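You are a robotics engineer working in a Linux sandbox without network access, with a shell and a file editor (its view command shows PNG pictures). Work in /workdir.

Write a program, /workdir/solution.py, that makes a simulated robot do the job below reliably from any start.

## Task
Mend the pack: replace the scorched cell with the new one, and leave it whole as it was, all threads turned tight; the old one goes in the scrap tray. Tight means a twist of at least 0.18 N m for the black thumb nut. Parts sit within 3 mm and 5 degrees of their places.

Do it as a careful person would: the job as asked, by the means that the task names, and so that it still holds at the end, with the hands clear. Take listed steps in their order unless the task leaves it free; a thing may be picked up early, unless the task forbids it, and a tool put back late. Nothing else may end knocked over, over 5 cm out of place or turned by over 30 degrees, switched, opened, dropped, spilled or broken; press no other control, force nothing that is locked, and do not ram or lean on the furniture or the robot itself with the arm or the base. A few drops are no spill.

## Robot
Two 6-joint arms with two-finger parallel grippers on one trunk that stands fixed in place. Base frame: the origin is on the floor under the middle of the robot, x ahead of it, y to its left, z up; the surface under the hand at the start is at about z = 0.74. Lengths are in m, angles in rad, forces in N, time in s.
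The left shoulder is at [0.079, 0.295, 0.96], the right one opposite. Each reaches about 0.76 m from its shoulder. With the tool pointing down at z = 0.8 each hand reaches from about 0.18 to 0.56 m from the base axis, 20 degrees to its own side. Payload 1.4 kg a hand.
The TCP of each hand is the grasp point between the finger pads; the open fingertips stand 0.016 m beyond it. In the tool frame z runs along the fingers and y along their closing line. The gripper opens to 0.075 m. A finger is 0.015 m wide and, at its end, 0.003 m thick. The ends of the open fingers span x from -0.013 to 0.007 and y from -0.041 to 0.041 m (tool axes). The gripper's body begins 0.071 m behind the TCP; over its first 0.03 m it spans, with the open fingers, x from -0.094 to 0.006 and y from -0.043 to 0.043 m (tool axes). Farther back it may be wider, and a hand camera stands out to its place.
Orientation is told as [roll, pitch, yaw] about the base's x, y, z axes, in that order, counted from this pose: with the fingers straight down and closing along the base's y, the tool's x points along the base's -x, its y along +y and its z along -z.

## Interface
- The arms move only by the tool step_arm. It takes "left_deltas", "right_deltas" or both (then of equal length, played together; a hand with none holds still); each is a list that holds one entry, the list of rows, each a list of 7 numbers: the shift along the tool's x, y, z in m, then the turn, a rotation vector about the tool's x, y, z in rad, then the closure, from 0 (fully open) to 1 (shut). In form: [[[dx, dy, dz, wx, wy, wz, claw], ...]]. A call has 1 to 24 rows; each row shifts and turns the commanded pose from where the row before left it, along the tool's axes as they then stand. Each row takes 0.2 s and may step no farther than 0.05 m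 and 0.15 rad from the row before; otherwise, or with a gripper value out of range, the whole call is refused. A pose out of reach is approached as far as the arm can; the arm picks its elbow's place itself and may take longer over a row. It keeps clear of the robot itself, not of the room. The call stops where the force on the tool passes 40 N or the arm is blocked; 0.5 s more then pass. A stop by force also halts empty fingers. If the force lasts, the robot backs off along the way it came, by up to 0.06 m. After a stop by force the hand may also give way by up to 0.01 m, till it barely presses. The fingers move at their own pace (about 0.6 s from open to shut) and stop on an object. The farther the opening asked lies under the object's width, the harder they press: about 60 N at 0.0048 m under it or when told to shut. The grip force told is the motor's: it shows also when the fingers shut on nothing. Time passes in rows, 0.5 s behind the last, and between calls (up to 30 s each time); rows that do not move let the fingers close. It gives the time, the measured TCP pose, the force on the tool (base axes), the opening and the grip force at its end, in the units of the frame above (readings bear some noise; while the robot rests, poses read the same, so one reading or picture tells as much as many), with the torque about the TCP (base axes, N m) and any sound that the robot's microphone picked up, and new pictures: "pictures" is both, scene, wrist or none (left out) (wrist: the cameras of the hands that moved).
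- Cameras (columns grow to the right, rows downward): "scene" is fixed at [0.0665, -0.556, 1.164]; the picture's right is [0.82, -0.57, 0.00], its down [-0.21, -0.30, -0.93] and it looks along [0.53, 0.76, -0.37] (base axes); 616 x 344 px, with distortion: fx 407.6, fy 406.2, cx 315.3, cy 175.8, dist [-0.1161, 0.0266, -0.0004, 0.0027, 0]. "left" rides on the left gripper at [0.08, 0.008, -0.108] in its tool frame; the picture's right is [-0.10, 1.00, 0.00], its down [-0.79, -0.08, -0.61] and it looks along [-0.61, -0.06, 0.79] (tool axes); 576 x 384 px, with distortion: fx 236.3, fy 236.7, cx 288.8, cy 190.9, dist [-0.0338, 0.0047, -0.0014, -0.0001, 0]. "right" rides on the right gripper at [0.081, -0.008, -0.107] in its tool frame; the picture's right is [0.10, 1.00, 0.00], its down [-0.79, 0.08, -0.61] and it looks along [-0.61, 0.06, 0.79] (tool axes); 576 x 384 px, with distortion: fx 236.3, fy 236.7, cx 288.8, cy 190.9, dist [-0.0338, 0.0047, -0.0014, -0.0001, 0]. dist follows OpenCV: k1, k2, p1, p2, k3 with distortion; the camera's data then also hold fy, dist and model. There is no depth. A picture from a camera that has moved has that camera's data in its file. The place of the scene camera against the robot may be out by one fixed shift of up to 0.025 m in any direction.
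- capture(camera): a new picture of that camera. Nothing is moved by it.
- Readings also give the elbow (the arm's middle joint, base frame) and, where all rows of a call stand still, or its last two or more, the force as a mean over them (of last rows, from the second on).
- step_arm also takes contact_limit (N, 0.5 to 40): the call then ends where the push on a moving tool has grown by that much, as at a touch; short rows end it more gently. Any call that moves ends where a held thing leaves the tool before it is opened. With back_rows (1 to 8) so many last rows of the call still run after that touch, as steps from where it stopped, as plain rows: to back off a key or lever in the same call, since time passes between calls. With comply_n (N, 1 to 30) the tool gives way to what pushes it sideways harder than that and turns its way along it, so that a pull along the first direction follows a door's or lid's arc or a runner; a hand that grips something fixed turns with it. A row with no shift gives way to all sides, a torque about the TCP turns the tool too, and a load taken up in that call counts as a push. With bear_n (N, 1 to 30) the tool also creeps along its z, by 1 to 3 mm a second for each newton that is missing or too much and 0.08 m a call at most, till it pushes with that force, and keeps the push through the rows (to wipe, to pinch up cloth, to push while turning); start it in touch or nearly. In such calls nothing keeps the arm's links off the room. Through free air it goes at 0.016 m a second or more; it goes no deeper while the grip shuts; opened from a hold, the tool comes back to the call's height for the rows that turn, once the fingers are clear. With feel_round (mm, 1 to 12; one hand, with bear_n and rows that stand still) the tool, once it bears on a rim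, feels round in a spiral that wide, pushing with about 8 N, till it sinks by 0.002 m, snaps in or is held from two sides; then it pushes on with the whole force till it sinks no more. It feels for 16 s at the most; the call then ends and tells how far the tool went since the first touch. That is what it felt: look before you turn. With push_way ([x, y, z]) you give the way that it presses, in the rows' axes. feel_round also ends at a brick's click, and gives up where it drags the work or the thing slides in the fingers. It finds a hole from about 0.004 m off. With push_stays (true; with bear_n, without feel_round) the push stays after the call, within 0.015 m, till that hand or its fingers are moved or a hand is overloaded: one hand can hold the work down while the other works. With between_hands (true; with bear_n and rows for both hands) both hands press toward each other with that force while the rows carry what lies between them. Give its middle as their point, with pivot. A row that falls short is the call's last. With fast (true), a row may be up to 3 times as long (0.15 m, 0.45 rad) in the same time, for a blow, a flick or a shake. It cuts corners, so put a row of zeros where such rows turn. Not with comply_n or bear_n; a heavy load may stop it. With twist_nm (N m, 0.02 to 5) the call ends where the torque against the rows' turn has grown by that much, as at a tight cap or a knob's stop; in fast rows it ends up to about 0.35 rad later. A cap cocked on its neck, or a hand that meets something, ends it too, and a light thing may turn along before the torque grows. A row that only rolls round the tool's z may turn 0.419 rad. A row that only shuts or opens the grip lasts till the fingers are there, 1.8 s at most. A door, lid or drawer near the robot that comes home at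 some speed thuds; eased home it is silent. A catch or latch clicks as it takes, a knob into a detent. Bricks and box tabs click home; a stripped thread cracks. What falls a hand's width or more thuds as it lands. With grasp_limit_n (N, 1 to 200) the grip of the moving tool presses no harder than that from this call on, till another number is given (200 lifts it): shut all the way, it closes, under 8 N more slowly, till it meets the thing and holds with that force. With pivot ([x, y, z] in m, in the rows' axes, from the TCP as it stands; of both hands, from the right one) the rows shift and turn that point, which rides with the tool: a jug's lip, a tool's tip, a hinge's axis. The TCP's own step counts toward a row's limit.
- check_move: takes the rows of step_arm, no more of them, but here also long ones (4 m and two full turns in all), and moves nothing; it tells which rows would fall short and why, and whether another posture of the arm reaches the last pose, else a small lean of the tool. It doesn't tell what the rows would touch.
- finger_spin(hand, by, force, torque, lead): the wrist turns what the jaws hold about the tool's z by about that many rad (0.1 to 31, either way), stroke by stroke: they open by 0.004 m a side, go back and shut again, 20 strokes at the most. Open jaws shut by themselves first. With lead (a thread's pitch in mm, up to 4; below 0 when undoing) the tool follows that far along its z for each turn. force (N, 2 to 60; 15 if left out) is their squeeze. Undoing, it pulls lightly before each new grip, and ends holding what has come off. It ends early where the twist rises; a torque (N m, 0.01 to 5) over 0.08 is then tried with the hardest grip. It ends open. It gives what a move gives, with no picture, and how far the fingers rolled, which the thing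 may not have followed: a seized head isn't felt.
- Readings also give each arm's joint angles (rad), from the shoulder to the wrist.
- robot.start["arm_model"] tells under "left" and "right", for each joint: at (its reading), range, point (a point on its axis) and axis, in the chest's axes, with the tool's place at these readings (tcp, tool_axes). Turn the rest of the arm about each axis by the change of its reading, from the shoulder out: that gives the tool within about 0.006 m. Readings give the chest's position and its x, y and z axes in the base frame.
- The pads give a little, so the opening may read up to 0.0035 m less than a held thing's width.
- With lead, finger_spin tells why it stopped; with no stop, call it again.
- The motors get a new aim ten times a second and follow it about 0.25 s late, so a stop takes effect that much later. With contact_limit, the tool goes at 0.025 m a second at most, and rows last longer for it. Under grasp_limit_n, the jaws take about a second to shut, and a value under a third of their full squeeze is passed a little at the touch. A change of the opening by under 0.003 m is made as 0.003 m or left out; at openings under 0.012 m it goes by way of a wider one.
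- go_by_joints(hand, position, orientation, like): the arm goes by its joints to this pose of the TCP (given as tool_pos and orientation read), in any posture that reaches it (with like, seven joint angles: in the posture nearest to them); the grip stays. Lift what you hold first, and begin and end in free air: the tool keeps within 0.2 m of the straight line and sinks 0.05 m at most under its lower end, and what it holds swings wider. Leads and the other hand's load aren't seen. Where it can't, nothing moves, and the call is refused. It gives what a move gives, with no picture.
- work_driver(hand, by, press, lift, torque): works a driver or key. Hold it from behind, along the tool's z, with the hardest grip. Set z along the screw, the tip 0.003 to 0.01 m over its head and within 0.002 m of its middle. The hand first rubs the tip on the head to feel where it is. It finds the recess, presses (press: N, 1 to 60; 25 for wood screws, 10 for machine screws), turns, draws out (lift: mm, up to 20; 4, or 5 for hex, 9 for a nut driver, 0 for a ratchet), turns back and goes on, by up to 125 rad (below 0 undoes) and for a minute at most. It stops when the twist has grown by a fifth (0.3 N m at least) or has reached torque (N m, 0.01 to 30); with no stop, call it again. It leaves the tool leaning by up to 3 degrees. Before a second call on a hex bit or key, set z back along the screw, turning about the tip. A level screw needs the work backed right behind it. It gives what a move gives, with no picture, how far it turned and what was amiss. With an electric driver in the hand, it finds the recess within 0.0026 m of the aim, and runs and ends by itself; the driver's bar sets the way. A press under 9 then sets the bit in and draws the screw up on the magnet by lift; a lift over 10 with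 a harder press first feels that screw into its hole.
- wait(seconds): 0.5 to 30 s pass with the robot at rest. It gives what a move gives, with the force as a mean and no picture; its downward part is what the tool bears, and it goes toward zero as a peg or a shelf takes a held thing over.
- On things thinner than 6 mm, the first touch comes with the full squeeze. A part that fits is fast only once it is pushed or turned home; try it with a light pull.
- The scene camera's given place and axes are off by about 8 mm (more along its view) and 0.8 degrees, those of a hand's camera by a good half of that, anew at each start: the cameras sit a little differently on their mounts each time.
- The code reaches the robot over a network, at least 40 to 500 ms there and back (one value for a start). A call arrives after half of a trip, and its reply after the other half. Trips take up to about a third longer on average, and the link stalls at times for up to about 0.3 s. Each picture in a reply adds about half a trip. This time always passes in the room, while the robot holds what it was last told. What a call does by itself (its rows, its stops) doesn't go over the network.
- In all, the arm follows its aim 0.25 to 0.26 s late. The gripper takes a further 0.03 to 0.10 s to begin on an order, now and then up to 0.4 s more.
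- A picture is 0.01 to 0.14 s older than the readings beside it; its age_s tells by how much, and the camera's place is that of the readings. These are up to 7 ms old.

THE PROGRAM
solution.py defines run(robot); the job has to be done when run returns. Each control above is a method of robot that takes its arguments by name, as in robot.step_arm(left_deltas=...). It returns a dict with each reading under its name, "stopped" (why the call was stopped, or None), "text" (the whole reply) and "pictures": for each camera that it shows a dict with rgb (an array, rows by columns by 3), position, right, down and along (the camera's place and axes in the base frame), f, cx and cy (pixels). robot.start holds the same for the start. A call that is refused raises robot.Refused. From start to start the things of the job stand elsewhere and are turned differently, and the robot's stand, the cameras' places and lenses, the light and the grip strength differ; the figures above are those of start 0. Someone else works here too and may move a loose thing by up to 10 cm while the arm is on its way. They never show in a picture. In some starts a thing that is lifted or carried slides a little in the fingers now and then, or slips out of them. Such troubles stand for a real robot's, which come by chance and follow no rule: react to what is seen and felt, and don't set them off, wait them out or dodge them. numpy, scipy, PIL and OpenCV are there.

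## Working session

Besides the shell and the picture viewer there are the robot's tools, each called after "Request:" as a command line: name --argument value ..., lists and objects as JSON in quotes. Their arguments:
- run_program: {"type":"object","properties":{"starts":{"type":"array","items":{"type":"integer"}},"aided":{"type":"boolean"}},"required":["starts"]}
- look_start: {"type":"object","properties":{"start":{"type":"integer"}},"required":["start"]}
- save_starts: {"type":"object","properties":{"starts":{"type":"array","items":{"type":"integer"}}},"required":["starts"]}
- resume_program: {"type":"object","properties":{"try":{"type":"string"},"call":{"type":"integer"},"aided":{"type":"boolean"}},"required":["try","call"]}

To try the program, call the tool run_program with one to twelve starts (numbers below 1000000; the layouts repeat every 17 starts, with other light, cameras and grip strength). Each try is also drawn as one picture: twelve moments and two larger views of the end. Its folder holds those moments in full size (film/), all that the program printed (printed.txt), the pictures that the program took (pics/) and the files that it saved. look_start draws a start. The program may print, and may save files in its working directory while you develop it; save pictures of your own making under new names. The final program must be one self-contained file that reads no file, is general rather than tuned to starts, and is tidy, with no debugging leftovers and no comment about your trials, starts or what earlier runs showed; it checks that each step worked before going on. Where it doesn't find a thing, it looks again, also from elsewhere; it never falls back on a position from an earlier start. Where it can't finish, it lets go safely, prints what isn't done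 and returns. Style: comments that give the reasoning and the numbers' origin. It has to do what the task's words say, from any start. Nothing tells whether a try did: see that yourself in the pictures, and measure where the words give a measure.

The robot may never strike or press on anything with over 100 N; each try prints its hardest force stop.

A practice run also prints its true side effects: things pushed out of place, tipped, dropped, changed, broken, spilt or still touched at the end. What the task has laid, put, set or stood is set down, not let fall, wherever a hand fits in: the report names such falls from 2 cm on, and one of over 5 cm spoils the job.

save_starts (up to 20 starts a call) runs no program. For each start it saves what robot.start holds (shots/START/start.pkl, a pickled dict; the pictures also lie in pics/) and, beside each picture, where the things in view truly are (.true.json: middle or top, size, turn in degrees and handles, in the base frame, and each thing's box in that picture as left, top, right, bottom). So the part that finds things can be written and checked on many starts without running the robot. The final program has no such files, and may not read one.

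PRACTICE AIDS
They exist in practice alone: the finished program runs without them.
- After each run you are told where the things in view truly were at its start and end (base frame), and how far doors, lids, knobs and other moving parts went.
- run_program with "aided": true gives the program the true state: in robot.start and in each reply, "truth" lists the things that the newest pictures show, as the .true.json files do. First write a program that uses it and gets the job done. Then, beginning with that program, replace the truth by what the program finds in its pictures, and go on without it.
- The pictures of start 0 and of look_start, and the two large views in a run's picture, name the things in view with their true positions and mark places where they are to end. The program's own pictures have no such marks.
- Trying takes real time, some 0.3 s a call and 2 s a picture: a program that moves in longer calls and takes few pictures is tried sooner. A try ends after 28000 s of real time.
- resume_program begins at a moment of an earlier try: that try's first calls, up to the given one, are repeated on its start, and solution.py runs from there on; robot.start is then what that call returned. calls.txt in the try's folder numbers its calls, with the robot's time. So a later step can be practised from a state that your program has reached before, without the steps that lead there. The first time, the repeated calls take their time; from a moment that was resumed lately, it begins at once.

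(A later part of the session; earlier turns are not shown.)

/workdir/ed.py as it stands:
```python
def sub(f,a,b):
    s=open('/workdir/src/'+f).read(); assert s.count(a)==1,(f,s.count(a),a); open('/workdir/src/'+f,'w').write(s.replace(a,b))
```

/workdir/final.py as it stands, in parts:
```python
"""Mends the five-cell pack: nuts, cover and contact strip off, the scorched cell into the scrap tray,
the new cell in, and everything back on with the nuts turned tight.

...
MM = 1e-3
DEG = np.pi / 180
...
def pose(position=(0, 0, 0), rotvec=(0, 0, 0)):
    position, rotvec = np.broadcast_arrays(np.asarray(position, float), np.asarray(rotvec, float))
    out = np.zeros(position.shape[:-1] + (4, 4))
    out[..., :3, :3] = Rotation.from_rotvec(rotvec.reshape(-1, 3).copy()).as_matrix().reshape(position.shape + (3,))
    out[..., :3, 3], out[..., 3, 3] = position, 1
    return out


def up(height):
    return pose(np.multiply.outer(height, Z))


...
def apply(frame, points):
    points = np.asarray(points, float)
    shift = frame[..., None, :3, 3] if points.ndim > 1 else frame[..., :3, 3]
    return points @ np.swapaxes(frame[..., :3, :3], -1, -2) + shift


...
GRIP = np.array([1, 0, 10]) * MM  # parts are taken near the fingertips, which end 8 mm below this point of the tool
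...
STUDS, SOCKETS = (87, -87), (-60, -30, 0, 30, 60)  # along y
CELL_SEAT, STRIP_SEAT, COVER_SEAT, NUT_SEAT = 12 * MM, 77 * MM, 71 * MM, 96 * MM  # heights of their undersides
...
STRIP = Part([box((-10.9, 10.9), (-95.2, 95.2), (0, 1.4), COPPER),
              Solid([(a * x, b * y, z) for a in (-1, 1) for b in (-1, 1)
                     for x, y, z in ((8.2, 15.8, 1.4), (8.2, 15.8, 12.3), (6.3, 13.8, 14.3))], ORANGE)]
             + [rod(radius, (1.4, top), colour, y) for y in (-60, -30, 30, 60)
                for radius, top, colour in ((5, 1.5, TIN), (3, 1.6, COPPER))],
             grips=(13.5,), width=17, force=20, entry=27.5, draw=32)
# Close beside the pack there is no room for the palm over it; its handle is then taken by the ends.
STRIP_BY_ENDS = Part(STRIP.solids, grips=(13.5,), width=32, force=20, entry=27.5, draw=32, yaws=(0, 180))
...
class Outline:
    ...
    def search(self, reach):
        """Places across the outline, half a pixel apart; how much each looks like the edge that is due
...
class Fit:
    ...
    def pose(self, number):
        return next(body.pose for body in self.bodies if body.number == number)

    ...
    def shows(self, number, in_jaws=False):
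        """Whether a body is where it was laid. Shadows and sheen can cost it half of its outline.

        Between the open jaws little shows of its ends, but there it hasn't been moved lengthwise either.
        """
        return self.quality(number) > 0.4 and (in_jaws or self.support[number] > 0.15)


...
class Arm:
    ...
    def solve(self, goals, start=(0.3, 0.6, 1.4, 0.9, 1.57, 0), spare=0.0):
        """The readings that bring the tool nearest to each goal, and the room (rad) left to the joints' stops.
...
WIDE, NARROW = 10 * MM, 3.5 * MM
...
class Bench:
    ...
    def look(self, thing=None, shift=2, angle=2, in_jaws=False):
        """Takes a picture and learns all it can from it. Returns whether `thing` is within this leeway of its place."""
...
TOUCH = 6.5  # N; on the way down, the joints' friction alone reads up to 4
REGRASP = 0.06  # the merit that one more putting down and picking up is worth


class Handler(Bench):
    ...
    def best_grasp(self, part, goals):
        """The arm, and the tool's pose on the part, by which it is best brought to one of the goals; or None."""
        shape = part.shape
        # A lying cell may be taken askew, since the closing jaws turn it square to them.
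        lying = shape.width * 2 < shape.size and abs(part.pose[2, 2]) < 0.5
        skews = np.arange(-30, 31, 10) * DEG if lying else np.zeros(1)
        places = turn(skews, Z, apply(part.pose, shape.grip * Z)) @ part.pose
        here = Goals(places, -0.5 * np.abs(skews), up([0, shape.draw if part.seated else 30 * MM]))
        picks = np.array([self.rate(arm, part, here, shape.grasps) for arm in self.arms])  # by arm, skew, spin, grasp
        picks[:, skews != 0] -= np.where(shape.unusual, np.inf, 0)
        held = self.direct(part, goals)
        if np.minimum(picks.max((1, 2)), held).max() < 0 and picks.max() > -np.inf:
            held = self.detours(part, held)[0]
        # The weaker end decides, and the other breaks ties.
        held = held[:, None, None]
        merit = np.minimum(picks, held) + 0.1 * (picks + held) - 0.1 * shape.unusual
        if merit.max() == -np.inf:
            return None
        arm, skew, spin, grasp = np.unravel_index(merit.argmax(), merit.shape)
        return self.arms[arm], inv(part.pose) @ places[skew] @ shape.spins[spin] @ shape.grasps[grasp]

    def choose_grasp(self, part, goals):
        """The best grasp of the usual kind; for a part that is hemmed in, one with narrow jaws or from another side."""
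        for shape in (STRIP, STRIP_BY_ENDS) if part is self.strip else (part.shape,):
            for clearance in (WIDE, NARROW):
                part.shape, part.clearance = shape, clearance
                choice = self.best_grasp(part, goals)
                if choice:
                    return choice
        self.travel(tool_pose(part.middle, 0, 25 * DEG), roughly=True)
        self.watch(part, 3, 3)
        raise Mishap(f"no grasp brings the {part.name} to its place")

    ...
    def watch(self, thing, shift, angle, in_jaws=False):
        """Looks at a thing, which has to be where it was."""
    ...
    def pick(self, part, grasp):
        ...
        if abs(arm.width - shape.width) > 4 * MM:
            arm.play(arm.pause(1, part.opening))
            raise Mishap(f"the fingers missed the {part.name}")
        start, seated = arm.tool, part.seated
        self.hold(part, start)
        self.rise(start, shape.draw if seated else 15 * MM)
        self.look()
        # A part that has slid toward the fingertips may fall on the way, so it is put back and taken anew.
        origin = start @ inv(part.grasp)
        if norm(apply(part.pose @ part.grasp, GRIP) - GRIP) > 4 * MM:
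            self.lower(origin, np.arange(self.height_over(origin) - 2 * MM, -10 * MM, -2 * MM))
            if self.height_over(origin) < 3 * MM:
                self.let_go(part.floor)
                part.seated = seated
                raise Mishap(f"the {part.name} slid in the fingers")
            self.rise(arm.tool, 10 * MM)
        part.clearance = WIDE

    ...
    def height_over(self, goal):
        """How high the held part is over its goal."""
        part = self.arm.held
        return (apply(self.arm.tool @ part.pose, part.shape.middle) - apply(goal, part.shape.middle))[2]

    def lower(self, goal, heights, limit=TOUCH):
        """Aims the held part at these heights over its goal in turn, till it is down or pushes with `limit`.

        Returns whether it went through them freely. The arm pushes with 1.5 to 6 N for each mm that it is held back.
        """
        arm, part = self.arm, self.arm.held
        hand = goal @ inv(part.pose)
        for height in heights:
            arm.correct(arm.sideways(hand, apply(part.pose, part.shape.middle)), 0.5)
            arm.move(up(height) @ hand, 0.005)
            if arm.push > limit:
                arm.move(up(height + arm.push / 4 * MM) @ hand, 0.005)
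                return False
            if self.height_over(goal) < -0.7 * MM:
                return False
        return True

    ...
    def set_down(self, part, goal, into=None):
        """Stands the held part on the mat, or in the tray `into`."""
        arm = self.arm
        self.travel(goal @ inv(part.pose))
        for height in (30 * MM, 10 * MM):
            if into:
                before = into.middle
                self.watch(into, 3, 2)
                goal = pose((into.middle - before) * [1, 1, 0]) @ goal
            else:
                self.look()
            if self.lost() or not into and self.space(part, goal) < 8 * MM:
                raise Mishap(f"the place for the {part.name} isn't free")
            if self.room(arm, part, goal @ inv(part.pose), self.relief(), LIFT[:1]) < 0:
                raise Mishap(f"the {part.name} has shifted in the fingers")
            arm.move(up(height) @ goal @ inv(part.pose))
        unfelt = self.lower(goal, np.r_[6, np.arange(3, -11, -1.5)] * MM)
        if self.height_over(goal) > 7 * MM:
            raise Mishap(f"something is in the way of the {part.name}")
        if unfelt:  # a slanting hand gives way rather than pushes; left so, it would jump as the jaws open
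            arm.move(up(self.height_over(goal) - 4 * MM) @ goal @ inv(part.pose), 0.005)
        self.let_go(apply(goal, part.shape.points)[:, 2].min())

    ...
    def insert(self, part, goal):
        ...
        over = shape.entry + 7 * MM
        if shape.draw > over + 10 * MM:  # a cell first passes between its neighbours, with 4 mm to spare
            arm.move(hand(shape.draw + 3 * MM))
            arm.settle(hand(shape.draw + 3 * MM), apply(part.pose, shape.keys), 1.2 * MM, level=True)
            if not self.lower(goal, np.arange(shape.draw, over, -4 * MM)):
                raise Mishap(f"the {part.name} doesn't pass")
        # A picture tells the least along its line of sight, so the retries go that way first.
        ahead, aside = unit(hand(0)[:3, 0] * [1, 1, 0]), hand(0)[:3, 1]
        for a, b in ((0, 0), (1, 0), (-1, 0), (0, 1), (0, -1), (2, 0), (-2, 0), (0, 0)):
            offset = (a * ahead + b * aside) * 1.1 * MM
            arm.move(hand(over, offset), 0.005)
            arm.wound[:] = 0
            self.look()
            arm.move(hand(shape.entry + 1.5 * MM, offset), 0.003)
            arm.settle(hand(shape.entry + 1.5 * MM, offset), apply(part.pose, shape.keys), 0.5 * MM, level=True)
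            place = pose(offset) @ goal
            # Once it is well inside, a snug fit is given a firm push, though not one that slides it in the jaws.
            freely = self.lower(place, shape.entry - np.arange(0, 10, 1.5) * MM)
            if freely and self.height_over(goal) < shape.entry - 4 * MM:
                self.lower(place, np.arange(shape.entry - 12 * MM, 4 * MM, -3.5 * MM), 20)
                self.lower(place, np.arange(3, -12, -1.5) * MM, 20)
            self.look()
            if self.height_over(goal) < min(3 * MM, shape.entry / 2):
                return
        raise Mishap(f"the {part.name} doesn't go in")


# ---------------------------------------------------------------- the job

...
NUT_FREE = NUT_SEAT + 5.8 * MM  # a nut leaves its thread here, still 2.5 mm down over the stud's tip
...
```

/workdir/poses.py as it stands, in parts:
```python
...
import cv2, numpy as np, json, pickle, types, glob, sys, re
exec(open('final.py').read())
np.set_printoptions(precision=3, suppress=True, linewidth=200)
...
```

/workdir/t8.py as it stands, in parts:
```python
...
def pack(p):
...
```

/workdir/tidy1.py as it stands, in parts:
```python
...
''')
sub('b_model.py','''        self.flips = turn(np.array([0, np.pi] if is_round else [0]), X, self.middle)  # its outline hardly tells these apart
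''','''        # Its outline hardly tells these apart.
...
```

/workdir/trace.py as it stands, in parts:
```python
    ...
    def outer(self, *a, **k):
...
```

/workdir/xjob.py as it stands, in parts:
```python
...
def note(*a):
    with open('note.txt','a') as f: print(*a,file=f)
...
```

View /workdir/v/a.png

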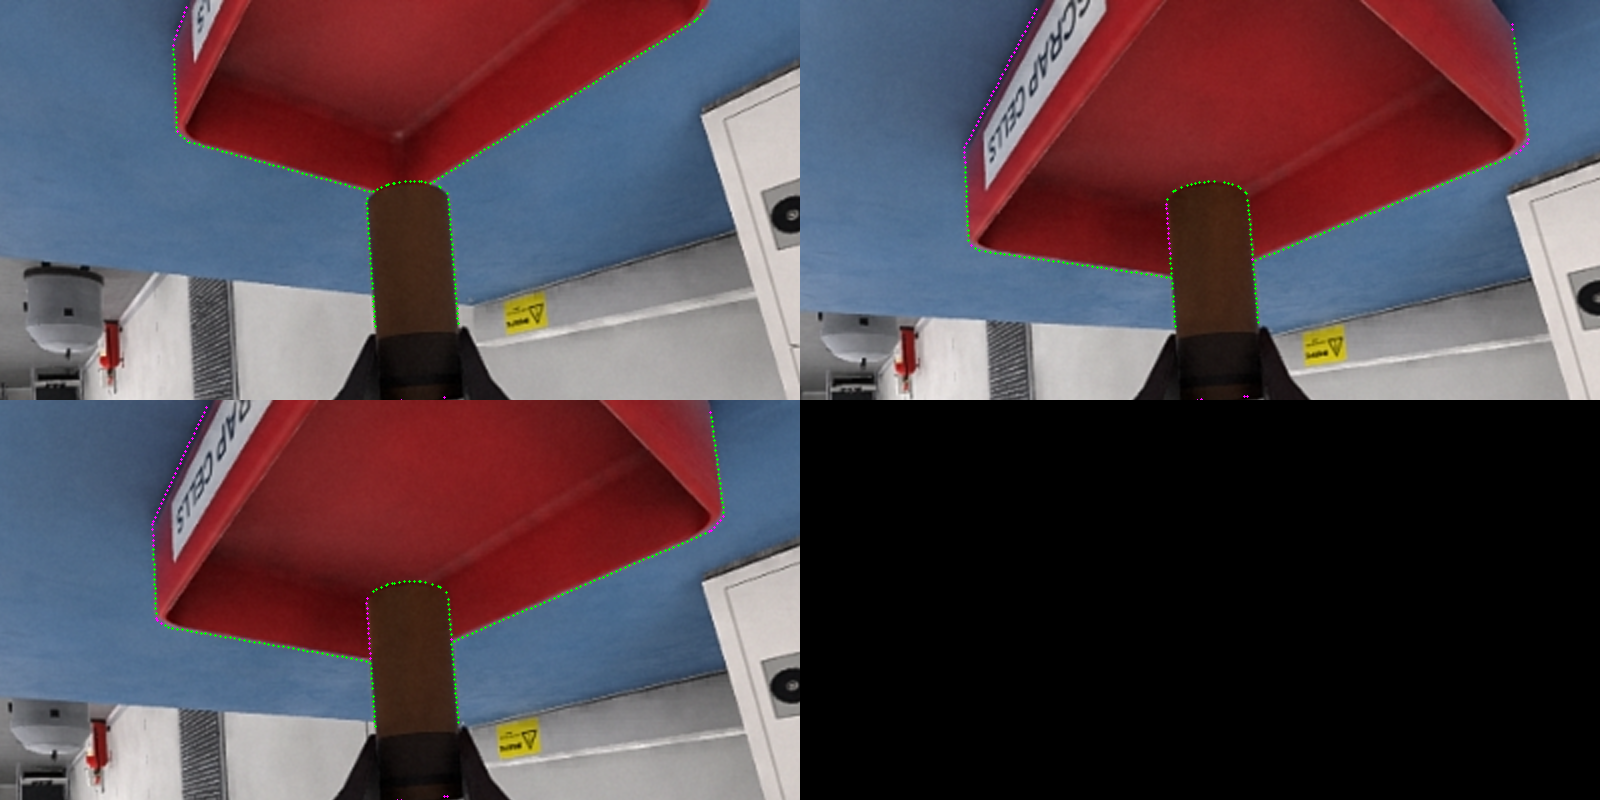

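```bash
cd /workdir && export OMP_NUM_THREADS=1 OPENBLAS_NUM_THREADS=1 && cat > t45.py <<'E'
"""keys' offsets at the last look of each insertion, and the readings at the end of the gentle phase"""
import re,glob,numpy as np
exec(open('final.py').read())
seats={'new cell':pose((0,-.03,CELL_SEAT)),'contact strip':up(STRIP_SEAT),'cover':up(COVER_SEAT),'left nut':pose((0,.087,NUT_FREE)),'right nut':pose((0,-.087,NUT_FREE))}
res={k:[] for k in seats}; gent={k:[] for k in seats}
for f in sorted(glob.glob('runs/0[234]*/note.txt')):
    if f<'runs/027': continue
    L=open(f).read().split('\n'); name=None
    for i,l in enumerate(L):
        m=re.search(r' insert\(([a-z ]+),',l)
        if m: name=m[1]; depth=len(l)-len(l[13:].lstrip()); last=None; continue
        if name is None: continue
        if len(l)-len(l[13:].lstrip())<=depth:
            if '!!' not in l and last is not None:
                keys=np.outer(STUDS if name in('cover','contact strip') else [0],Y)*MM
                off=(apply(last,keys)-apply(seats[name],keys))/MM
                res[name].append((norm(off[:,:2],axis=1).max(),off[:,2].max(),off[:,2].mean()))
            name=None; continue
        m=re.search(r'HELD \[(.*?)\]',l)
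        if m:
            v=np.array(m[1].replace('|',' ').split(),float); last=pose(v[:3]*MM,v[3:]*DEG)
for k,v in res.items():
    v=np.array(v); print(k,len(v),'aside',np.sort(v[:,0])[-5:].round(1),'top key',np.sort(v[:,1])[-5:].round(1),'mean',np.sort(v[:,2])[-3:].round(1))
E
python3 t45.py; grep -A60 "insert(contact strip" runs/029_start214/note.txt | sed 's/  */ /g; s/\[ /[/g' | cut -c1-150 | sed -n '10,36p'; grep -n "in_jaws" src/*.py
```

```text
new cell 32 aside [1.1 1.1 1.1 1.2 1.3] top key [0.2 0.2 0.3 0.3 0.4] mean [0.3 0.3 0.4]
contact strip 36 aside [1.5 1.6 2.  2.1 2.2] top key [0.6 0.6 0.7 0.9 0.9] mean [0.2 0.3 0.4]
cover 33 aside [1.2 1.2 1.6 1.9 2.2] top key [-0.3 -0.3 -0.2 -0.2  0.1] mean [-0.3 -0.2 -0.1]
left nut 32 aside [1.2 1.3 1.3 1.5 1.6] top key [0.9 0.9 0.9 1.1 1.2] mean [0.9 1.1 1.2]
right nut 33 aside [1.4 1.5 1.5 2.  2. ] top key [0.7 0.7 0.7 0.9 1. ] mean [0.7 0.9 1. ]
1111.5 c557 look#96 left <-0.6 -0.3 121.2 yaw -90 tilt 35 roll -1> HELD [-0.6 1.3 107.9 | 0.9 0.8 -0.2] slid [0.2 1.2 0.2 | 1.1 0.2 -0.7]
1112.9 c558 . l 2 <-0.0 -0.9 116.0 yaw -90 tilt 36 roll -0> lag [0. 0.5 -3.4] w 17.2 F [5.8 -1.8 0.2] Tz 0.0
1113.7 c559 . l 1 <-0.2 -1.0 116.4 yaw -90 tilt 36 roll 0> lag [0. 0.3 -3. ] w 17.2 F [6.5 -1. -0.3] Tz -0.01
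1114.5 c560 . l 1 <-0.7 -0.8 115.6 yaw -90 tilt 36 roll 0> lag [-0.4 0.5 -3.7] w 17.2 F [6.8 -1.1 -0.8] Tz -0.04
1115.7 c561 . l 1 <0.7 -1.5 118.4 yaw -90 tilt 36 roll 0> lag [0.9 -0.1 -0.9] w 17.2 F [-9.3 1.8 -1.9] Tz 0.01
1116.5 c562 . l 1 <-0.4 -1.6 117.4 yaw -90 tilt 36 roll 0> lag [-0.2 -0.2 -1.9] w 17.2 F [2.8 -1. 0.3] Tz 0.04
1116.5 c562 lower([0.0 0.0 77.0 | 0.0 0.0 0.0], array(7,))
1117.3 c563 . l 1 <-0.9 -1.6 114.5 yaw -90 tilt 36 roll 0> lag [-0.7 -0.3 -3.4] w 17.2 F [8.6 -2.2 -0.7] Tz 0.02
1118.1 c564 . l 1 <-0.1 -2.0 114.7 yaw -90 tilt 36 roll 0> lag [0.1 -0.7 -1.7] w 17.2 F [-3.2 0.6 -2.1] Tz -0.05
1118.9 c565 . l 1 <-1.0 -1.7 112.3 yaw -90 tilt 36 roll 0> lag [-0.8 -0.3 -2.5] w 17.2 F [6.7 -0.8 0.2] Tz 0.0
1119.7 c566 . l 1 <-0.9 -1.3 111.7 yaw -90 tilt 36 roll 0> lag [-0.7 0.1 -1.6] w 17.2 F [4.3 -1.3 0.5] Tz 0.02
1120.5 c567 . l 1 <0.3 -2.4 112.4 yaw -90 tilt 36 roll 0> lag [0.5 -1. 0.6] w 17.2 F [-6.3 2.1 -0.8] Tz -0.04
1121.3 c568 . l 1 <-0.9 -1.5 109.6 yaw -90 tilt 36 roll 0> lag [-0.7 -0.1 -0.7] w 17.2 F [2.4 -0.8 -0.1] Tz 0.0
1122.1 c569 . l 1 <-0.9 -1.3 108.5 yaw -90 tilt 36 roll 0> lag [-0.7 0.1 -0.3] w 17.2 F [-3. 0.5 -0.1] Tz -0.03
1122.1 c569 -> True
1122.1 c569 lower([0.0 0.0 77.0 | 0.0 0.0 0.0], array(4,), 20)
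1123.0 c570 . l 1 <0.2 -0.9 106.7 yaw -90 tilt 36 roll 0> lag [0.4 0.5 0.9] w 17.2 F [-3.8 0. -0.2] Tz 0.02
1123.8 c571 . l 1 <0.4 -1.5 103.1 yaw -90 tilt 36 roll 0> lag [0.6 -0.1 0.8] w 17.2 F [0. -0.2 0.9] Tz -0.01
1124.6 c572 . l 1 <-0.9 -1.2 98.0 yaw -90 tilt 36 roll 0> lag [-0.6 0.2 -0.8] w 17.2 F [2.5 -0.5 0.5] Tz 0.0
1125.4 c573 . l 1 <-0.8 -1.6 95.5 yaw -90 tilt 36 roll 0> lag [-0.5 -0.3 0.2] w 17.2 F [-3.4 0.7 -0.4] Tz -0.04
1125.4 c573 -> True
1125.4 c573 lower([0.0 0.0 77.0 | 0.0 0.0 0.0], array(10,), 20)
1126.2 c574 . l 1 <-0.0 -1.2 94.3 yaw -90 tilt 36 roll 0> lag [0.2 0.2 1. ] w 17.2 F [-0.8 0.3 -0.2] Tz 0.02
1127.0 c575 . l 1 <-0.0 -1.0 90.9 yaw -90 tilt 36 roll 0> lag [0.2 0.4 -0.9] w 17.2 F [2.9 -0.1 1.4] Tz 0.01
1127.8 c576 . l 1 <-0.2 -1.0 90.2 yaw -90 tilt 36 roll 0> lag [0.1 0.4 -0.1] w 17.2 F [4.1 -0.4 2.3] Tz -0.03
1128.6 c577 . l 1 <-0.2 -1.5 90.0 yaw -90 tilt 36 roll 0> lag [-0. -0.1 1.2] w 17.2 F [3.9 0.5 4.3] Tz -0.01
1129.4 c578 . l 1 <-0.9 -3.0 89.7 yaw -90 tilt 37 roll 0> lag [-0.6 -1.6 2.3] w 17.2 F [5.3 0.5 4.5] Tz -0.05
src/c_edges.py:270:    def shows(self, number, in_jaws=False):
src/c_edges.py:275:        return self.quality(number) > 0.4 and (in_jaws or self.support[number] > 0.15)
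src/e_bench.py:171:    def look(self, thing=None, shift=2, angle=2, in_jaws=False):
src/e_bench.py:178:            if thing and not fit.shows(1, in_jaws):
src/f_hands.py:160:    def watch(self, thing, shift, angle, in_jaws=False):
src/f_hands.py:162:        if not self.look(thing, shift, angle, in_jaws):
src/f_hands.py:186:            self.watch(part, 1.5, 1.5, in_jaws=height == 0)
src/f_hands.py:249:        self.watch(part, 2, 2, in_jaws=True)
```

```bash
cd /workdir && export OMP_NUM_THREADS=1 OPENBLAS_NUM_THREADS=1 && sed -i 's/in_jaws/close_up/g' src/c_edges.py src/e_bench.py src/f_hands.py && python3 - <<'E'
from ed import sub
sub('c_edges.py', "        Between the open jaws little shows of its ends, but there it hasn't been moved lengthwise either.",
    "        Close up little shows of its ends, but right under the hand it hasn't been moved lengthwise either.")
sub('e_bench.py', '''    def look(self, thing=None, shift=2, angle=2, close_up=False):''', '''    def look(self, thing=None, shift=2, angle=2, close_up=False):''')
sub('b_model.py', "# Close beside the pack there is no room for the palm over it; its handle is then taken by the ends.",
    "# Its handle is taken by the ends where the arm would else be nearly stretched, or the palm meet the pack.")
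sub('f_hands.py', '''        """The arm, and the tool's pose on the part, by which it is best brought to one of the goals; or None."""''',
    '''        """The merit of the best way to bring the part to one of the goals, its arm, and the tool's pose on the part."""''')
sub('f_hands.py', '''        if merit.max() == -np.inf:
            return None
        arm, skew, spin, grasp = np.unravel_index(merit.argmax(), merit.shape)
        return self.arms[arm], inv(part.pose) @ places[skew] @ shape.spins[spin] @ shape.grasps[grasp]
''', '''        arm, skew, spin, grasp = np.unravel_index(merit.argmax(), merit.shape)
        return merit.max(), self.arms[arm], inv(part.pose) @ places[skew] @ shape.spins[spin] @ shape.grasps[grasp]
''')
sub('f_hands.py', '''        """The best grasp of the usual kind; for a part that is hemmed in, one with narrow jaws or from another side."""
        for shape in (STRIP, STRIP_BY_ENDS) if part is self.strip else (part.shape,):
            for clearance in (WIDE, NARROW):
                part.shape, part.clearance = shape, clearance
                choice = self.best_grasp(part, goals)
                if choice:
                    return choice
''', '''        """The best arm and grasp; for a part that is hemmed in, with narrow jaws."""
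        shapes = (STRIP, STRIP_BY_ENDS) if part is self.strip else (part.shape,)
        for clearance in (WIDE, NARROW):
            choices = []
            for shape in shapes:
                part.shape, part.clearance = shape, clearance
                merit, arm, grasp = self.best_grasp(part, goals)
                choices.append((merit - UNUSUAL * (shape is STRIP_BY_ENDS), shape, arm, grasp))
            merit, part.shape, arm, grasp = max(choices, key=lambda choice: choice[0])
            if merit > -np.inf:
                return arm, grasp
''')
sub('f_hands.py', "REGRASP = 0.06  # the merit that one more putting down and picking up is worth\n",
    "REGRASP = 0.06  # the merit that one more putting down and picking up is worth\nUNUSUAL = 0.1  # and that a part's usual grip, its firmest, is worth\n")
sub('f_hands.py', "- 0.1 * shape.unusual", "- UNUSUAL * shape.unusual")
sub('f_hands.py', '''        origin = start @ inv(part.grasp)
        if norm(apply(part.pose @ part.grasp, GRIP) - GRIP) > 4 * MM:
''', '''        origin, hanging = start @ inv(part.grasp), arm.tool @ part.pose
        if norm(apply(part.pose @ part.grasp, GRIP) - GRIP) > 4 * MM:
            if arm.solve(up(self.height_over(origin)) @ origin @ inv(part.pose))[1] < 0.01:
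                origin = pose((origin - hanging)[:3, 3]) @ hanging  # the arm can't set it straight again
''')
sub('f_hands.py', '''                self.watch(into, 3, 2)
''', '''                self.watch(into, 3, 2, close_up=height < 30 * MM)
''')
sub('f_hands.py', '''    def lower(self, goal, heights, limit=TOUCH):''', '''    def has_sunk(self, goal, height):
        """Whether the held part is all under this height over its goal, and not 5 mm beside it, as no play allows."""
        part = self.arm.held
        off = apply(self.arm.tool @ part.pose, part.shape.keys) - apply(goal, part.shape.keys)
        return off[:, 2].max() < height and norm(off[:, :2], axis=1).max() < 5 * MM

    def lower(self, goal, heights, limit=TOUCH):''')
sub('f_hands.py', "(2, 0), (-2, 0), (0, 0)):", "(2, 0), (-2, 0), (0, 0), (0, 2), (0, -2)):")
sub('f_hands.py', '''            # Once it is well inside, a snug fit is given a firm push, though not one that slides it in the jaws.
            freely = self.lower(place, shape.entry - np.arange(0, 10, 1.5) * MM)
            if freely and self.height_over(goal) < shape.entry - 4 * MM:
                self.lower(place, np.arange(shape.entry - 12 * MM, 4 * MM, -3.5 * MM), 20)
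                self.lower(place, np.arange(3, -12, -1.5) * MM, 20)
            self.look()
            if self.height_over(goal) < min(3 * MM, shape.entry / 2):
                return
''', '''            freely = self.lower(place, shape.entry - np.arange(0, 10, 1.5) * MM)
            self.look()
            # A snug fit is given a firm push, though not one that slides it in the jaws. It has to be seen well
            # inside for that: an outstretched arm hardly feels that it is still on top, and would drag it off.
            if freely and self.has_sunk(goal, shape.entry - 4 * MM):
                self.lower(place, np.arange(shape.entry - 12 * MM, 4 * MM, -3.5 * MM), 20)
                self.lower(place, np.arange(3, -12, -1.5) * MM, 20)
                self.look()
            if self.has_sunk(goal, min(3 * MM, shape.entry / 2)):
                return
''')
E
sh mk.sh; awk 'length>120{print FILENAME": "FNR}' final.py; diff final_041.py final.py | grep -c '^[<>]'; (time python3 fake.py 13 "seed=2, slip=0.001, mover=0.01") 2>&1 | tail -12 | cut -c1-400; grep -c . fk/13/note.txt; grep -A2 "pick(contact" fk/13/note.txt | cut -c1-150
```

```text
69
While trying to put in the new cell: the new cell isn't where it was.
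The pack is mended.
start 13 clock 1549 real 276 pictures 143 ['new cell moved', 'new cell moved']
[('old', '[-20.0 -270.2 4.0 | -0.0 0.0 90.0]', 0), ('contact strip', '[0.0 0.0 77.0 | 0.0 0.0 0.0]', 0), ('cover', '[0.0 0.0 71.0 | 0.0 0.0 0.0]', 0), ('left nut', '[0.0 87.0 96.0 | 0.0 0.0 0.0]', np.float64(0.41)), ('right nut', '[0.0 -87.0 96.0 | 0.0 0.0 0.0]', np.float64(0.39)), ('new cell', '[0.0 -30.0 12.0 | 0.0 0.0 0.0]', 0)]

real	4m39.691s
user	4m30.296s
sys	0m7.301s
1176
 653.7 c278    pick(contact strip, <0.0 0.0 13.5 yaw -90 tilt 35 roll 0>)
 657.3 c279        . l 14 <-0.0 -0.2 118.5 yaw -90 tilt 35 roll 0> lag [ 0.1 -0.   0. ] w 68.0 F [0. 0. 0.] Tz 0
 658.2 c280        . l 1 <-0.0 -0.2 118.5 yaw -90 tilt 35 roll 0> lag [ 0.1  0.1 -0. ] w 37.0 F [0. 0. 0.] Tz 0
--
 838.8 c437     pick(contact strip, <-0.0 0.0 13.5 yaw -90 tilt 35 roll -0>)
 841.9 c438         . l 12 <-100.0 -0.0 85.4 yaw -90 tilt 35 roll 0> lag [ 0. -0. -0.] w 46.0 F [0. 0. 0.] Tz 0
 842.9 c439         . l 1 <-100.0 -0.0 85.4 yaw -90 tilt 35 roll 0> lag [ 0.   0.  -0.1] w 37.0 F [0. 0. 0.] Tz 0
```

Request:
run_program --starts '[268,285,302,319]' --aided false

```text
start 268: the program ran to its end; ended at 2222 s after 1121 calls; force stops 0; side effects: none; picture: runs/044_start268/film.png
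truly, at the start (base frame, m): green cell middle [0.54, 0.16, 0.784], turned -90.0 degrees; green cell middle [0.54, 0.13, 0.784], turned -90.0 degrees; green cell middle [0.54, 0.1, 0.784], turned -90.0 degrees; new cell middle [0.481, 0.3, 0.772], turned -110.0 degrees; green cell middle [0.54, 0.04, 0.784], turned -90.0 degrees; pack cover middle [0.54, 0.1, 0.824], turned -90.0 degrees; black thumb nut middle [0.54, 0.187, 0.844], turned -90.0 degrees; black thumb nut middle [0.54, 0.013, 0.844], turned -90.0 degrees; scorched cell middle [0.54, 0.07, 0.784], turned -90.0 degrees; scrap top [0.54, -0.17, 0.744], turned -90.0 degrees; scrap tray middle [0.54, -0.17, 0.757], turned -90.0 degrees; five-cell pack base middle [0.54, 0.1, 0.797], turned -90.0 degrees
truly, at the end (base frame, m): green cell middle [0.54, 0.16, 0.784], turned -90.0 degrees; green cell middle [0.54, 0.13, 0.784], turned -90.0 degrees; green cell middle [0.54, 0.1, 0.784], turned -90.0 degrees; new cell middle [0.54, 0.071, 0.784], turned 170.0 degrees; green cell middle [0.54, 0.04, 0.784], turned -90.0 degrees; pack cover middle [0.539, 0.1, 0.824], turned -90.0 degrees; black thumb nut middle [0.54, 0.187, 0.844], turned -102.0 degrees; black thumb nut middle [0.54, 0.013, 0.844], turned -143.0 degrees; scorched cell middle [0.54, -0.169, 0.776], turned -14.0 degrees; scrap top [0.54, -0.17, 0.744], turned -90.0 degrees
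While trying to take off the right nut: the right nut has shifted in the fingers.
While trying to put in the new cell: the new cell has shifted in the fingers.
The pack is mended.

start 285: the program ran to its end; ended at 2030 s after 1084 calls; force stops 0; side effects: none; picture: runs/044_start285/film.png
truly, at the start (base frame, m): green cell middle [0.54, 0.16, 0.784], turned -90.0 degrees; green cell middle [0.54, 0.13, 0.784], turned -90.0 degrees; green cell middle [0.54, 0.1, 0.784], turned -90.0 degrees; new cell middle [0.481, 0.3, 0.772], turned -110.0 degrees; green cell middle [0.54, 0.04, 0.784], turned -90.0 degrees; pack cover middle [0.54, 0.1, 0.824], turned -90.0 degrees; black thumb nut middle [0.54, 0.187, 0.844], turned -90.0 degrees; black thumb nut middle [0.54, 0.013, 0.844], turned -90.0 degrees; scorched cell middle [0.54, 0.07, 0.784], turned -90.0 degrees; scrap top [0.54, -0.17, 0.744], turned -90.0 degrees; scrap tray middle [0.54, -0.17, 0.757], turned -90.0 degrees; five-cell pack base middle [0.54, 0.1, 0.797], turned -90.0 degrees
truly, at the end (base frame, m): green cell middle [0.54, 0.16, 0.784], turned -90.0 degrees; green cell middle [0.54, 0.13, 0.784], turned -90.0 degrees; green cell middle [0.54, 0.1, 0.784], turned -90.0 degrees; new cell middle [0.54, 0.071, 0.784], turned 180.0 degrees; green cell middle [0.54, 0.04, 0.784], turned -90.0 degrees; pack cover middle [0.54, 0.1, 0.824], turned -90.0 degrees; black thumb nut middle [0.54, 0.187, 0.844], turned -81.0 degrees; black thumb nut middle [0.54, 0.013, 0.844], turned -113.0 degrees; scorched cell middle [0.54, -0.169, 0.776], turned 16.0 degrees; scrap top [0.54, -0.17, 0.744], turned -90.0 degrees
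The pack is mended.

start 302: the program ran to its end; ended at 1946 s after 992 calls; force stops 0; side effects: none; picture: runs/044_start302/film.png
truly, at the start (base frame, m): green cell middle [0.54, 0.16, 0.784], turned -90.0 degrees; green cell middle [0.54, 0.13, 0.784], turned -90.0 degrees; green cell middle [0.54, 0.1, 0.784], turned -90.0 degrees; new cell middle [0.481, 0.3, 0.772], turned -110.0 degrees; green cell middle [0.54, 0.04, 0.784], turned -90.0 degrees; pack cover middle [0.54, 0.1, 0.824], turned -90.0 degrees; black thumb nut middle [0.54, 0.187, 0.844], turned -90.0 degrees; black thumb nut middle [0.54, 0.013, 0.844], turned -90.0 degrees; scorched cell middle [0.54, 0.07, 0.784], turned -90.0 degrees; scrap top [0.54, -0.17, 0.744], turned -90.0 degrees; five-cell pack base middle [0.54, 0.1, 0.797], turned -90.0 degrees; scrap tray middle [0.54, -0.17, 0.757], turned -90.0 degrees
truly, at the end (base frame, m): green cell middle [0.541, 0.16, 0.784], turned -90.0 degrees; green cell middle [0.54, 0.13, 0.784], turned -90.0 degrees; green cell middle [0.54, 0.1, 0.784], turned -90.0 degrees; new cell middle [0.54, 0.07, 0.784], turned 164.0 degrees; green cell middle [0.54, 0.04, 0.784], turned -90.0 degrees; pack cover middle [0.539, 0.101, 0.824], turned -90.0 degrees; black thumb nut middle [0.54, 0.187, 0.844], turned -79.0 degrees; black thumb nut middle [0.54, 0.013, 0.844], turned -110.0 degrees; scorched cell middle [0.539, -0.169, 0.776], turned -15.0 degrees; scrap top [0.54, -0.17, 0.744], turned -90.0 degrees
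While trying to take off the right nut: the right nut isn't where it was.
The pack is mended.

start 319: the program ran to its end; ended at 1999 s after 939 calls; force stops 0; side effects: none; picture: runs/044_start319/film.png
truly, at the start (base frame, m): green cell middle [0.54, 0.16, 0.784], turned -90.0 degrees; green cell middle [0.54, 0.13, 0.784], turned -90.0 degrees; green cell middle [0.54, 0.1, 0.784], turned -90.0 degrees; new cell middle [0.481, 0.3, 0.772], turned -110.0 degrees; green cell middle [0.54, 0.04, 0.784], turned -90.0 degrees; pack cover middle [0.54, 0.1, 0.824], turned -90.0 degrees; black thumb nut middle [0.54, 0.187, 0.844], turned -90.0 degrees; black thumb nut middle [0.54, 0.013, 0.844], turned -90.0 degrees; scorched cell middle [0.54, 0.07, 0.784], turned -90.0 degrees; scrap top [0.54, -0.17, 0.744], turned -90.0 degrees; five-cell pack base middle [0.54, 0.1, 0.797], turned -90.0 degrees; scrap tray middle [0.54, -0.17, 0.757], turned -90.0 degrees
truly, at the end (base frame, m): green cell middle [0.54, 0.16, 0.784], turned -90.0 degrees; green cell middle [0.54, 0.13, 0.784], turned -90.0 degrees; green cell middle [0.54, 0.1, 0.784], turned -90.0 degrees; new cell middle [0.54, 0.07, 0.784], turned 175.0 degrees; green cell middle [0.54, 0.04, 0.784], turned -90.0 degrees; pack cover middle [0.54, 0.099, 0.824], turned -90.0 degrees; black thumb nut middle [0.54, 0.187, 0.844], turned -80.0 degrees; black thumb nut middle [0.54, 0.013, 0.844], turned -107.0 degrees; scorched cell middle [0.54, -0.17, 0.776], turned 15.0 degrees; scrap top [0.54, -0.17, 0.744], turned -90.0 degrees
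The pack is mended.
```

```bash
cd /workdir && for r in runs/044_*; do awk -v r=$r '/ insert\(/{split($0,a,"insert\\("); split(a[2],b,","); name=b[1]; n=0; on=1} on&&/lower\(/&&/array\(7,\)\)/{n++} on&&/(let_go|!! insert|nut_height)/{printf "%s:%d ", substr(name,1,9), n; on=0} END{print r}' $r/note.txt; grep -h "pick(contact\|STOP\|TEXT\|cpu total" $r/note.txt | sed 's/  */ /g' | cut -c1-130 | grep -v "twist" | head -12; grep -A12 "is_tight(" $r/note.txt | grep -B1 -- "-> True" | grep -o "Tz.*" | tr '\n' ' '; echo; done
```

```text
new cell:0 new cell:1 contact s:1 cover:3 right nut:3 left nut:2 runs/044_start268
 865.6 c357 pick(contact strip, <0.0 0.0 13.5 yaw -0 tilt 25 roll 0>)
1209.5 c589 pick(contact strip, <0.0 -0.0 13.5 yaw -0 tilt 25 roll -0>)
1809.4 c924 STOP stopped in row 24 (left hand): the torque grew by the amount asked; the commanded pose is now the measured one
1827.3 c933 STOP stopped in row 9 (left hand): the torque grew by the amount asked; the commanded pose is now the measured one
2172.8 c1088 STOP stopped in row 22 (left hand): the torque grew by the amount asked; the commanded pose is now the measured one
2203.2 c1110 STOP stopped in row 3 (left hand): the torque grew by the amount asked; the commanded pose is now the measured one
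2221.5 c1121 cpu total 241.436647758
Tz 0.39 Tz 0.46 Tz 0.41 
new cell:1 contact s:1 cover:3 right nut:6 left nut:1 runs/044_start285
 852.5 c380 pick(contact strip, <0.0 0.0 13.5 yaw -0 tilt 25 roll 0>)
1088.1 c553 pick(contact strip, <0.0 -0.0 13.5 yaw 0 tilt 25 roll -0>)
1640.8 c898 STOP stopped in row 24 (left hand): the torque grew by the amount asked; the commanded pose is now the measured one
1654.7 c905 STOP stopped in row 3 (left hand): the torque grew by the amount asked; the commanded pose is now the measured one
1984.3 c1052 STOP stopped in row 18 (left hand): the torque grew by the amount asked; the commanded pose is now the measured one
2012.0 c1073 STOP stopped in row 3 (left hand): the torque grew by the amount asked; the commanded pose is now the measured one
2029.7 c1084 cpu total 181.358331589
Tz 0.42 Tz 0.41 Tz 0.43 
new cell:1 contact s:1 cover:1 right nut:3 left nut:1 runs/044_start302
 822.1 c359 pick(contact strip, <0.0 0.0 13.5 yaw -0 tilt 25 roll 0>)
1081.0 c541 pick(contact strip, <-0.0 0.0 13.5 yaw 0 tilt 25 roll -0>)
1577.6 c816 STOP stopped in row 3 (left hand): the torque grew by the amount asked; the commanded pose is now the measured one
1907.6 c966 STOP stopped in row 17 (left hand): the torque grew by the amount asked; the commanded pose is now the measured one
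1934.5 c986 STOP stopped in row 3 (left hand): the torque grew by the amount asked; the commanded pose is now the measured one
1945.5 c992 cpu total 169.746559379
Tz 0.43 Tz 0.41 Tz 0.46 
new cell:1 contact s:1 cover:1 right nut:1 left nut:2 runs/044_start319
 851.0 c354 pick(contact strip, <0.0 0.0 13.5 yaw -0 tilt 25 roll 0>)
1087.1 c505 pick(contact strip, <0.0 0.0 13.5 yaw 0 tilt 25 roll 0>)
1582.7 c748 STOP stopped in row 23 (left hand): the torque grew by the amount asked; the commanded pose is now the measured one
1597.5 c754 STOP stopped in row 7 (left hand): the torque grew by the amount asked; the commanded pose is now the measured one
1950.0 c908 STOP stopped in row 17 (left hand): the torque grew by the amount asked; the commanded pose is now the measured one
1982.4 c930 STOP stopped in row 3 (left hand): the torque grew by the amount asked; the commanded pose is now the measured one
1998.6 c939 cpu total 157.826188658
Tz 0.39 Tz 0.43 Tz 0.41 
```

```bash
cd /workdir && for r in runs/044_*; do echo $r; awk '/insert\(contact strip/{f=1} /insert\(cover/{f=1} /pick\(cover/{f=0} /screw_on/{f=0} f' $r/note.txt | grep "look#\|insert(" | sed 's/  */ /g; s/\[ /[/g; s/slid.*//; s/^ [0-9.]* c[0-9]* //; s/left //' | cut -c1-120 | head -34; done
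```

```text
runs/044_start268
1229.2 c603 insert(contact strip, [0.0 0.0 77.0 | 0.0 0.0 0.0])
1232.7 c605 look#117 <-44.9 -2.5 124.3 yaw -0 tilt 26 roll -0> HELD [-45.5 -2.6 111.3 | -0.3 0.0 -0.3] 
1235.4 c607 look#118 <-0.5 0.2 129.1 yaw 0 tilt 26 roll 0> HELD [-1.4 0.2 116.1 | 0.3 -0.6 0.6] 
1237.5 c609 look#119 <1.4 -0.1 124.3 yaw -0 tilt 25 roll 0> HELD [0.4 -0.1 111.3 | 0.2 -0.2 0.2] 
1246.8 c619 look#120 <1.2 0.8 109.5 yaw -0 tilt 25 roll 0> HELD [0.2 0.8 96.5 | 0.1 0.6 -0.0] 
1257.6 c631 look#121 <1.5 0.6 90.1 yaw -0 tilt 26 roll 0> HELD [0.6 0.6 77.2 | 0.1 0.6 -0.1] 
1259.9 c633 look#122 <2.3 1.2 88.2 yaw -0 tilt 26 roll 0> contact strip True [0.8 -0.8 77.2 | 0.0 1.8 -0.1]
1280.1 c649 insert(cover, [0.0 0.0 71.0 | 0.0 0.0 0.0])
1284.7 c651 look#127 <-45.4 -1.5 122.5 yaw -90 tilt 39 roll -0> HELD [-45.6 -1.0 108.1 | 0.9 0.0 -0.1] 
1289.3 c653 look#128 <0.1 0.5 129.2 yaw -90 tilt 40 roll -0> HELD [-0.1 0.8 114.8 | 0.2 0.0 0.2] 
1292.0 c655 look#129 <0.3 0.6 121.0 yaw -90 tilt 40 roll 0> HELD [0.2 0.8 106.5 | -0.0 -0.4 0.1] 
1303.7 c668 look#130 <-0.2 -2.0 110.9 yaw -90 tilt 41 roll -0> HELD [-0.4 -1.7 96.5 | -0.0 0.2 0.1] 
1306.4 c670 look#131 <1.1 -0.9 118.9 yaw -90 tilt 40 roll -1> HELD [0.8 -0.6 104.6 | 0.2 0.5 0.2] 
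1319.3 c683 look#132 <-1.1 0.7 110.6 yaw -90 tilt 41 roll -0> HELD [-1.2 1.1 96.3 | 0.1 0.2 0.1] 
1322.1 c685 look#133 <1.6 -0.1 121.3 yaw -90 tilt 41 roll 0> HELD [1.6 0.4 106.9 | 0.3 -0.4 0.1] 
1341.2 c703 look#136 <1.3 -2.9 105.2 yaw -90 tilt 41 roll -0> HELD [1.3 -2.3 90.9 | 0.4 0.1 -0.0] 
1351.8 c715 look#137 <-0.7 -2.1 84.1 yaw -90 tilt 42 roll -0> HELD [-0.8 -1.6 69.9 | -0.0 0.4 0.0] 
1354.2 c717 look#138 <-2.1 -1.9 81.3 yaw -90 tilt 42 roll -1> cover True [-0.5 -1.6 70.6 | -0.1 0.3 0.1]
runs/044_start285
1104.8 c565 insert(contact strip, [0.0 0.0 77.0 | 0.0 0.0 0.0])
1108.1 c567 look#91 <-44.5 -1.8 121.2 yaw 0 tilt 26 roll -0> HELD [-45.0 -2.0 108.2 | -0.3 -0.1 -0.0] 
1110.7 c569 look#92 <0.1 0.8 128.6 yaw 0 tilt 26 roll 0> HELD [-0.6 0.7 115.5 | 0.4 -0.9 0.9] 
1112.7 c571 look#93 <0.8 -0.4 125.4 yaw -0 tilt 25 roll 0> HELD [-0.2 -0.5 112.3 | 0.1 0.1 0.3] 
1121.4 c581 look#94 <1.2 -0.1 110.6 yaw -0 tilt 25 roll -0> HELD [0.4 -0.2 97.6 | -0.2 0.4 -0.4] 
1132.2 c594 look#95 <2.4 0.5 90.0 yaw -0 tilt 26 roll 0> HELD [1.1 0.3 77.2 | 0.0 1.6 -0.0] 
1134.4 c596 look#96 <4.0 0.3 88.7 yaw -0 tilt 26 roll 0> contact strip True [1.3 -0.8 77.3 | -0.0 1.3 0.0]
1153.2 c611 insert(cover, [0.0 0.0 71.0 | 0.0 0.0 0.0])
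1157.6 c613 look#101 <-44.2 0.8 122.0 yaw -90 tilt 39 roll 0> HELD [-44.2 1.3 109.1 | 1.1 -0.3 0.2] 
1161.9 c615 look#102 <-0.7 0.8 129.2 yaw -90 tilt 40 roll -0> HELD [-0.8 1.2 116.3 | 0.4 0.2 0.4] 
1164.3 c617 look#103 <0.3 0.7 118.3 yaw -90 tilt 40 roll 0> HELD [0.1 0.9 105.4 | -0.1 0.0 0.1] 
1174.6 c629 look#104 <-0.7 -0.8 109.9 yaw -90 tilt 40 roll -0> HELD [-0.8 -0.5 97.0 | -0.0 0.2 -0.0] 
1177.0 c631 look#105 <0.4 0.5 115.7 yaw -90 tilt 40 roll -0> HELD [0.2 0.9 102.8 | -0.0 0.2 0.1] 
1187.5 c643 look#106 <0.8 -1.2 109.6 yaw -90 tilt 41 roll -0> HELD [0.6 -0.8 96.8 | -0.0 0.3 -0.1] 
1190.0 c645 look#107 <0.9 -0.5 115.3 yaw -90 tilt 41 roll 0> HELD [0.8 0.0 102.5 | 0.3 0.1 -0.2] 
1200.3 c657 look#108 <0.6 -1.9 102.3 yaw -90 tilt 41 roll -0> HELD [0.4 -1.5 89.5 | 0.1 0.1 -0.1] 
1208.8 c667 look#109 <-0.2 -1.1 83.2 yaw -90 tilt 41 roll -0> HELD [-0.4 -0.7 70.4 | -0.0 0.3 0.2] 
1211.0 c669 look#110 <-0.1 -0.7 83.3 yaw -90 tilt 41 roll -0> cover True [-0.3 -0.0 70.6 | -0.0 0.4 0.3]
runs/044_start302
1098.1 c553 insert(contact strip, [0.0 0.0 77.0 | 0.0 0.0 0.0])
1101.5 c555 look#94 <-43.5 -2.6 121.2 yaw -0 tilt 26 roll -0> HELD [-44.5 -2.6 108.7 | -0.5 -0.3 -0.4] 
1104.1 c557 look#95 <0.9 0.5 127.7 yaw 0 tilt 26 roll 0> HELD [-0.3 0.5 115.2 | 0.3 -0.3 0.7] 
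1106.1 c559 look#96 <2.3 0.2 124.0 yaw 0 tilt 25 roll 0> HELD [0.9 0.2 111.5 | 0.1 -0.0 0.4] 
1114.9 c569 look#97 <1.7 0.3 109.0 yaw -0 tilt 25 roll 0> HELD [0.5 0.3 96.5 | 0.0 0.5 -0.5] 
1125.0 c581 look#98 <2.0 0.5 89.6 yaw 0 tilt 26 roll 0> HELD [0.6 0.6 77.3 | -0.0 1.0 0.2] 
1127.3 c583 look#99 <2.7 0.9 88.4 yaw 0 tilt 26 roll 0> contact strip True [0.8 0.6 77.3 | -0.0 1.7 0.2]
1146.3 c598 insert(cover, [0.0 0.0 71.0 | 0.0 0.0 0.0])
1150.7 c600 look#104 <-44.2 1.2 122.9 yaw -90 tilt 39 roll 0> HELD [-44.1 0.8 109.9 | 0.7 -0.6 0.4] 
1155.2 c602 look#105 <-0.5 1.6 128.7 yaw -90 tilt 40 roll -0> HELD [-0.5 1.2 115.7 | 0.4 0.2 0.3] 
1157.6 c604 look#106 <-0.3 1.9 119.2 yaw -90 tilt 40 roll -0> HELD [-0.3 1.4 106.2 | 0.1 0.3 -0.0] 
1168.4 c616 look#107 <0.5 0.5 104.8 yaw -90 tilt 40 roll 0> HELD [0.6 -0.0 91.8 | 0.1 -0.2 0.0] 
1179.6 c629 look#108 <-0.8 0.2 83.8 yaw -90 tilt 41 roll -0> HELD [-0.8 -0.2 70.8 | 0.1 -0.1 0.1] 
1181.8 c631 look#109 <-1.6 0.9 81.0 yaw -90 tilt 40 roll -0> cover True [-0.9 0.2 70.9 | 0.2 0.3 0.0]
runs/044_start319
1108.3 c520 insert(contact strip, [0.0 0.0 77.0 | 0.0 0.0 0.0])
1111.9 c522 look#86 <-44.9 -0.5 121.6 yaw 0 tilt 25 roll -0> HELD [-44.5 -0.5 108.5 | -0.3 -1.5 -0.0] 
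1115.5 c524 look#87 <-1.6 1.0 128.7 yaw 0 tilt 23 roll 0> HELD [-1.6 1.1 115.7 | 0.2 0.3 0.3] 
1117.7 c526 look#88 <0.1 0.4 125.1 yaw 0 tilt 23 roll 0> HELD [0.0 0.5 112.1 | 0.2 -0.1 0.2] 
1130.5 c539 look#89 <0.1 -0.4 109.8 yaw 0 tilt 23 roll -0> HELD [0.0 -0.3 96.7 | -0.0 0.1 -0.0] 
1141.9 c551 look#90 <0.4 -0.2 90.6 yaw 0 tilt 23 roll 0> HELD [0.2 -0.2 77.6 | 0.0 -0.1 0.1] 
1144.3 c553 look#91 <1.3 -0.7 88.4 yaw 0 tilt 24 roll -0> contact strip True [0.8 -0.2 77.2 | 0.1 1.4 0.1]
1166.5 c569 insert(cover, [0.0 0.0 71.0 | 0.0 0.0 0.0])
1171.3 c571 look#96 <-44.1 0.9 123.1 yaw -90 tilt 40 roll 1> HELD [-43.9 1.6 103.8 | -0.1 -1.0 0.3] 
1177.3 c573 look#97 <-2.3 0.6 133.0 yaw -90 tilt 39 roll -1> HELD [-2.6 1.5 113.7 | 0.6 0.4 0.2] 
1179.9 c575 look#98 <0.3 -0.1 126.4 yaw -90 tilt 39 roll -0> HELD [0.2 0.7 107.0 | 0.4 -0.1 0.1] 
1191.8 c586 look#99 <2.4 -2.6 112.4 yaw -90 tilt 40 roll -0> HELD [2.4 -1.8 93.1 | 0.2 -0.3 -0.2] 
1206.0 c600 look#100 <-1.1 -1.9 89.4 yaw -90 tilt 40 roll -1> HELD [-1.4 -1.0 70.2 | 0.2 0.4 0.0] 
1208.5 c602 look#101 <-2.7 -0.7 85.0 yaw -90 tilt 40 roll -1> cover True [-1.3 -0.3 70.9 | 0.1 0.5 0.0]
```

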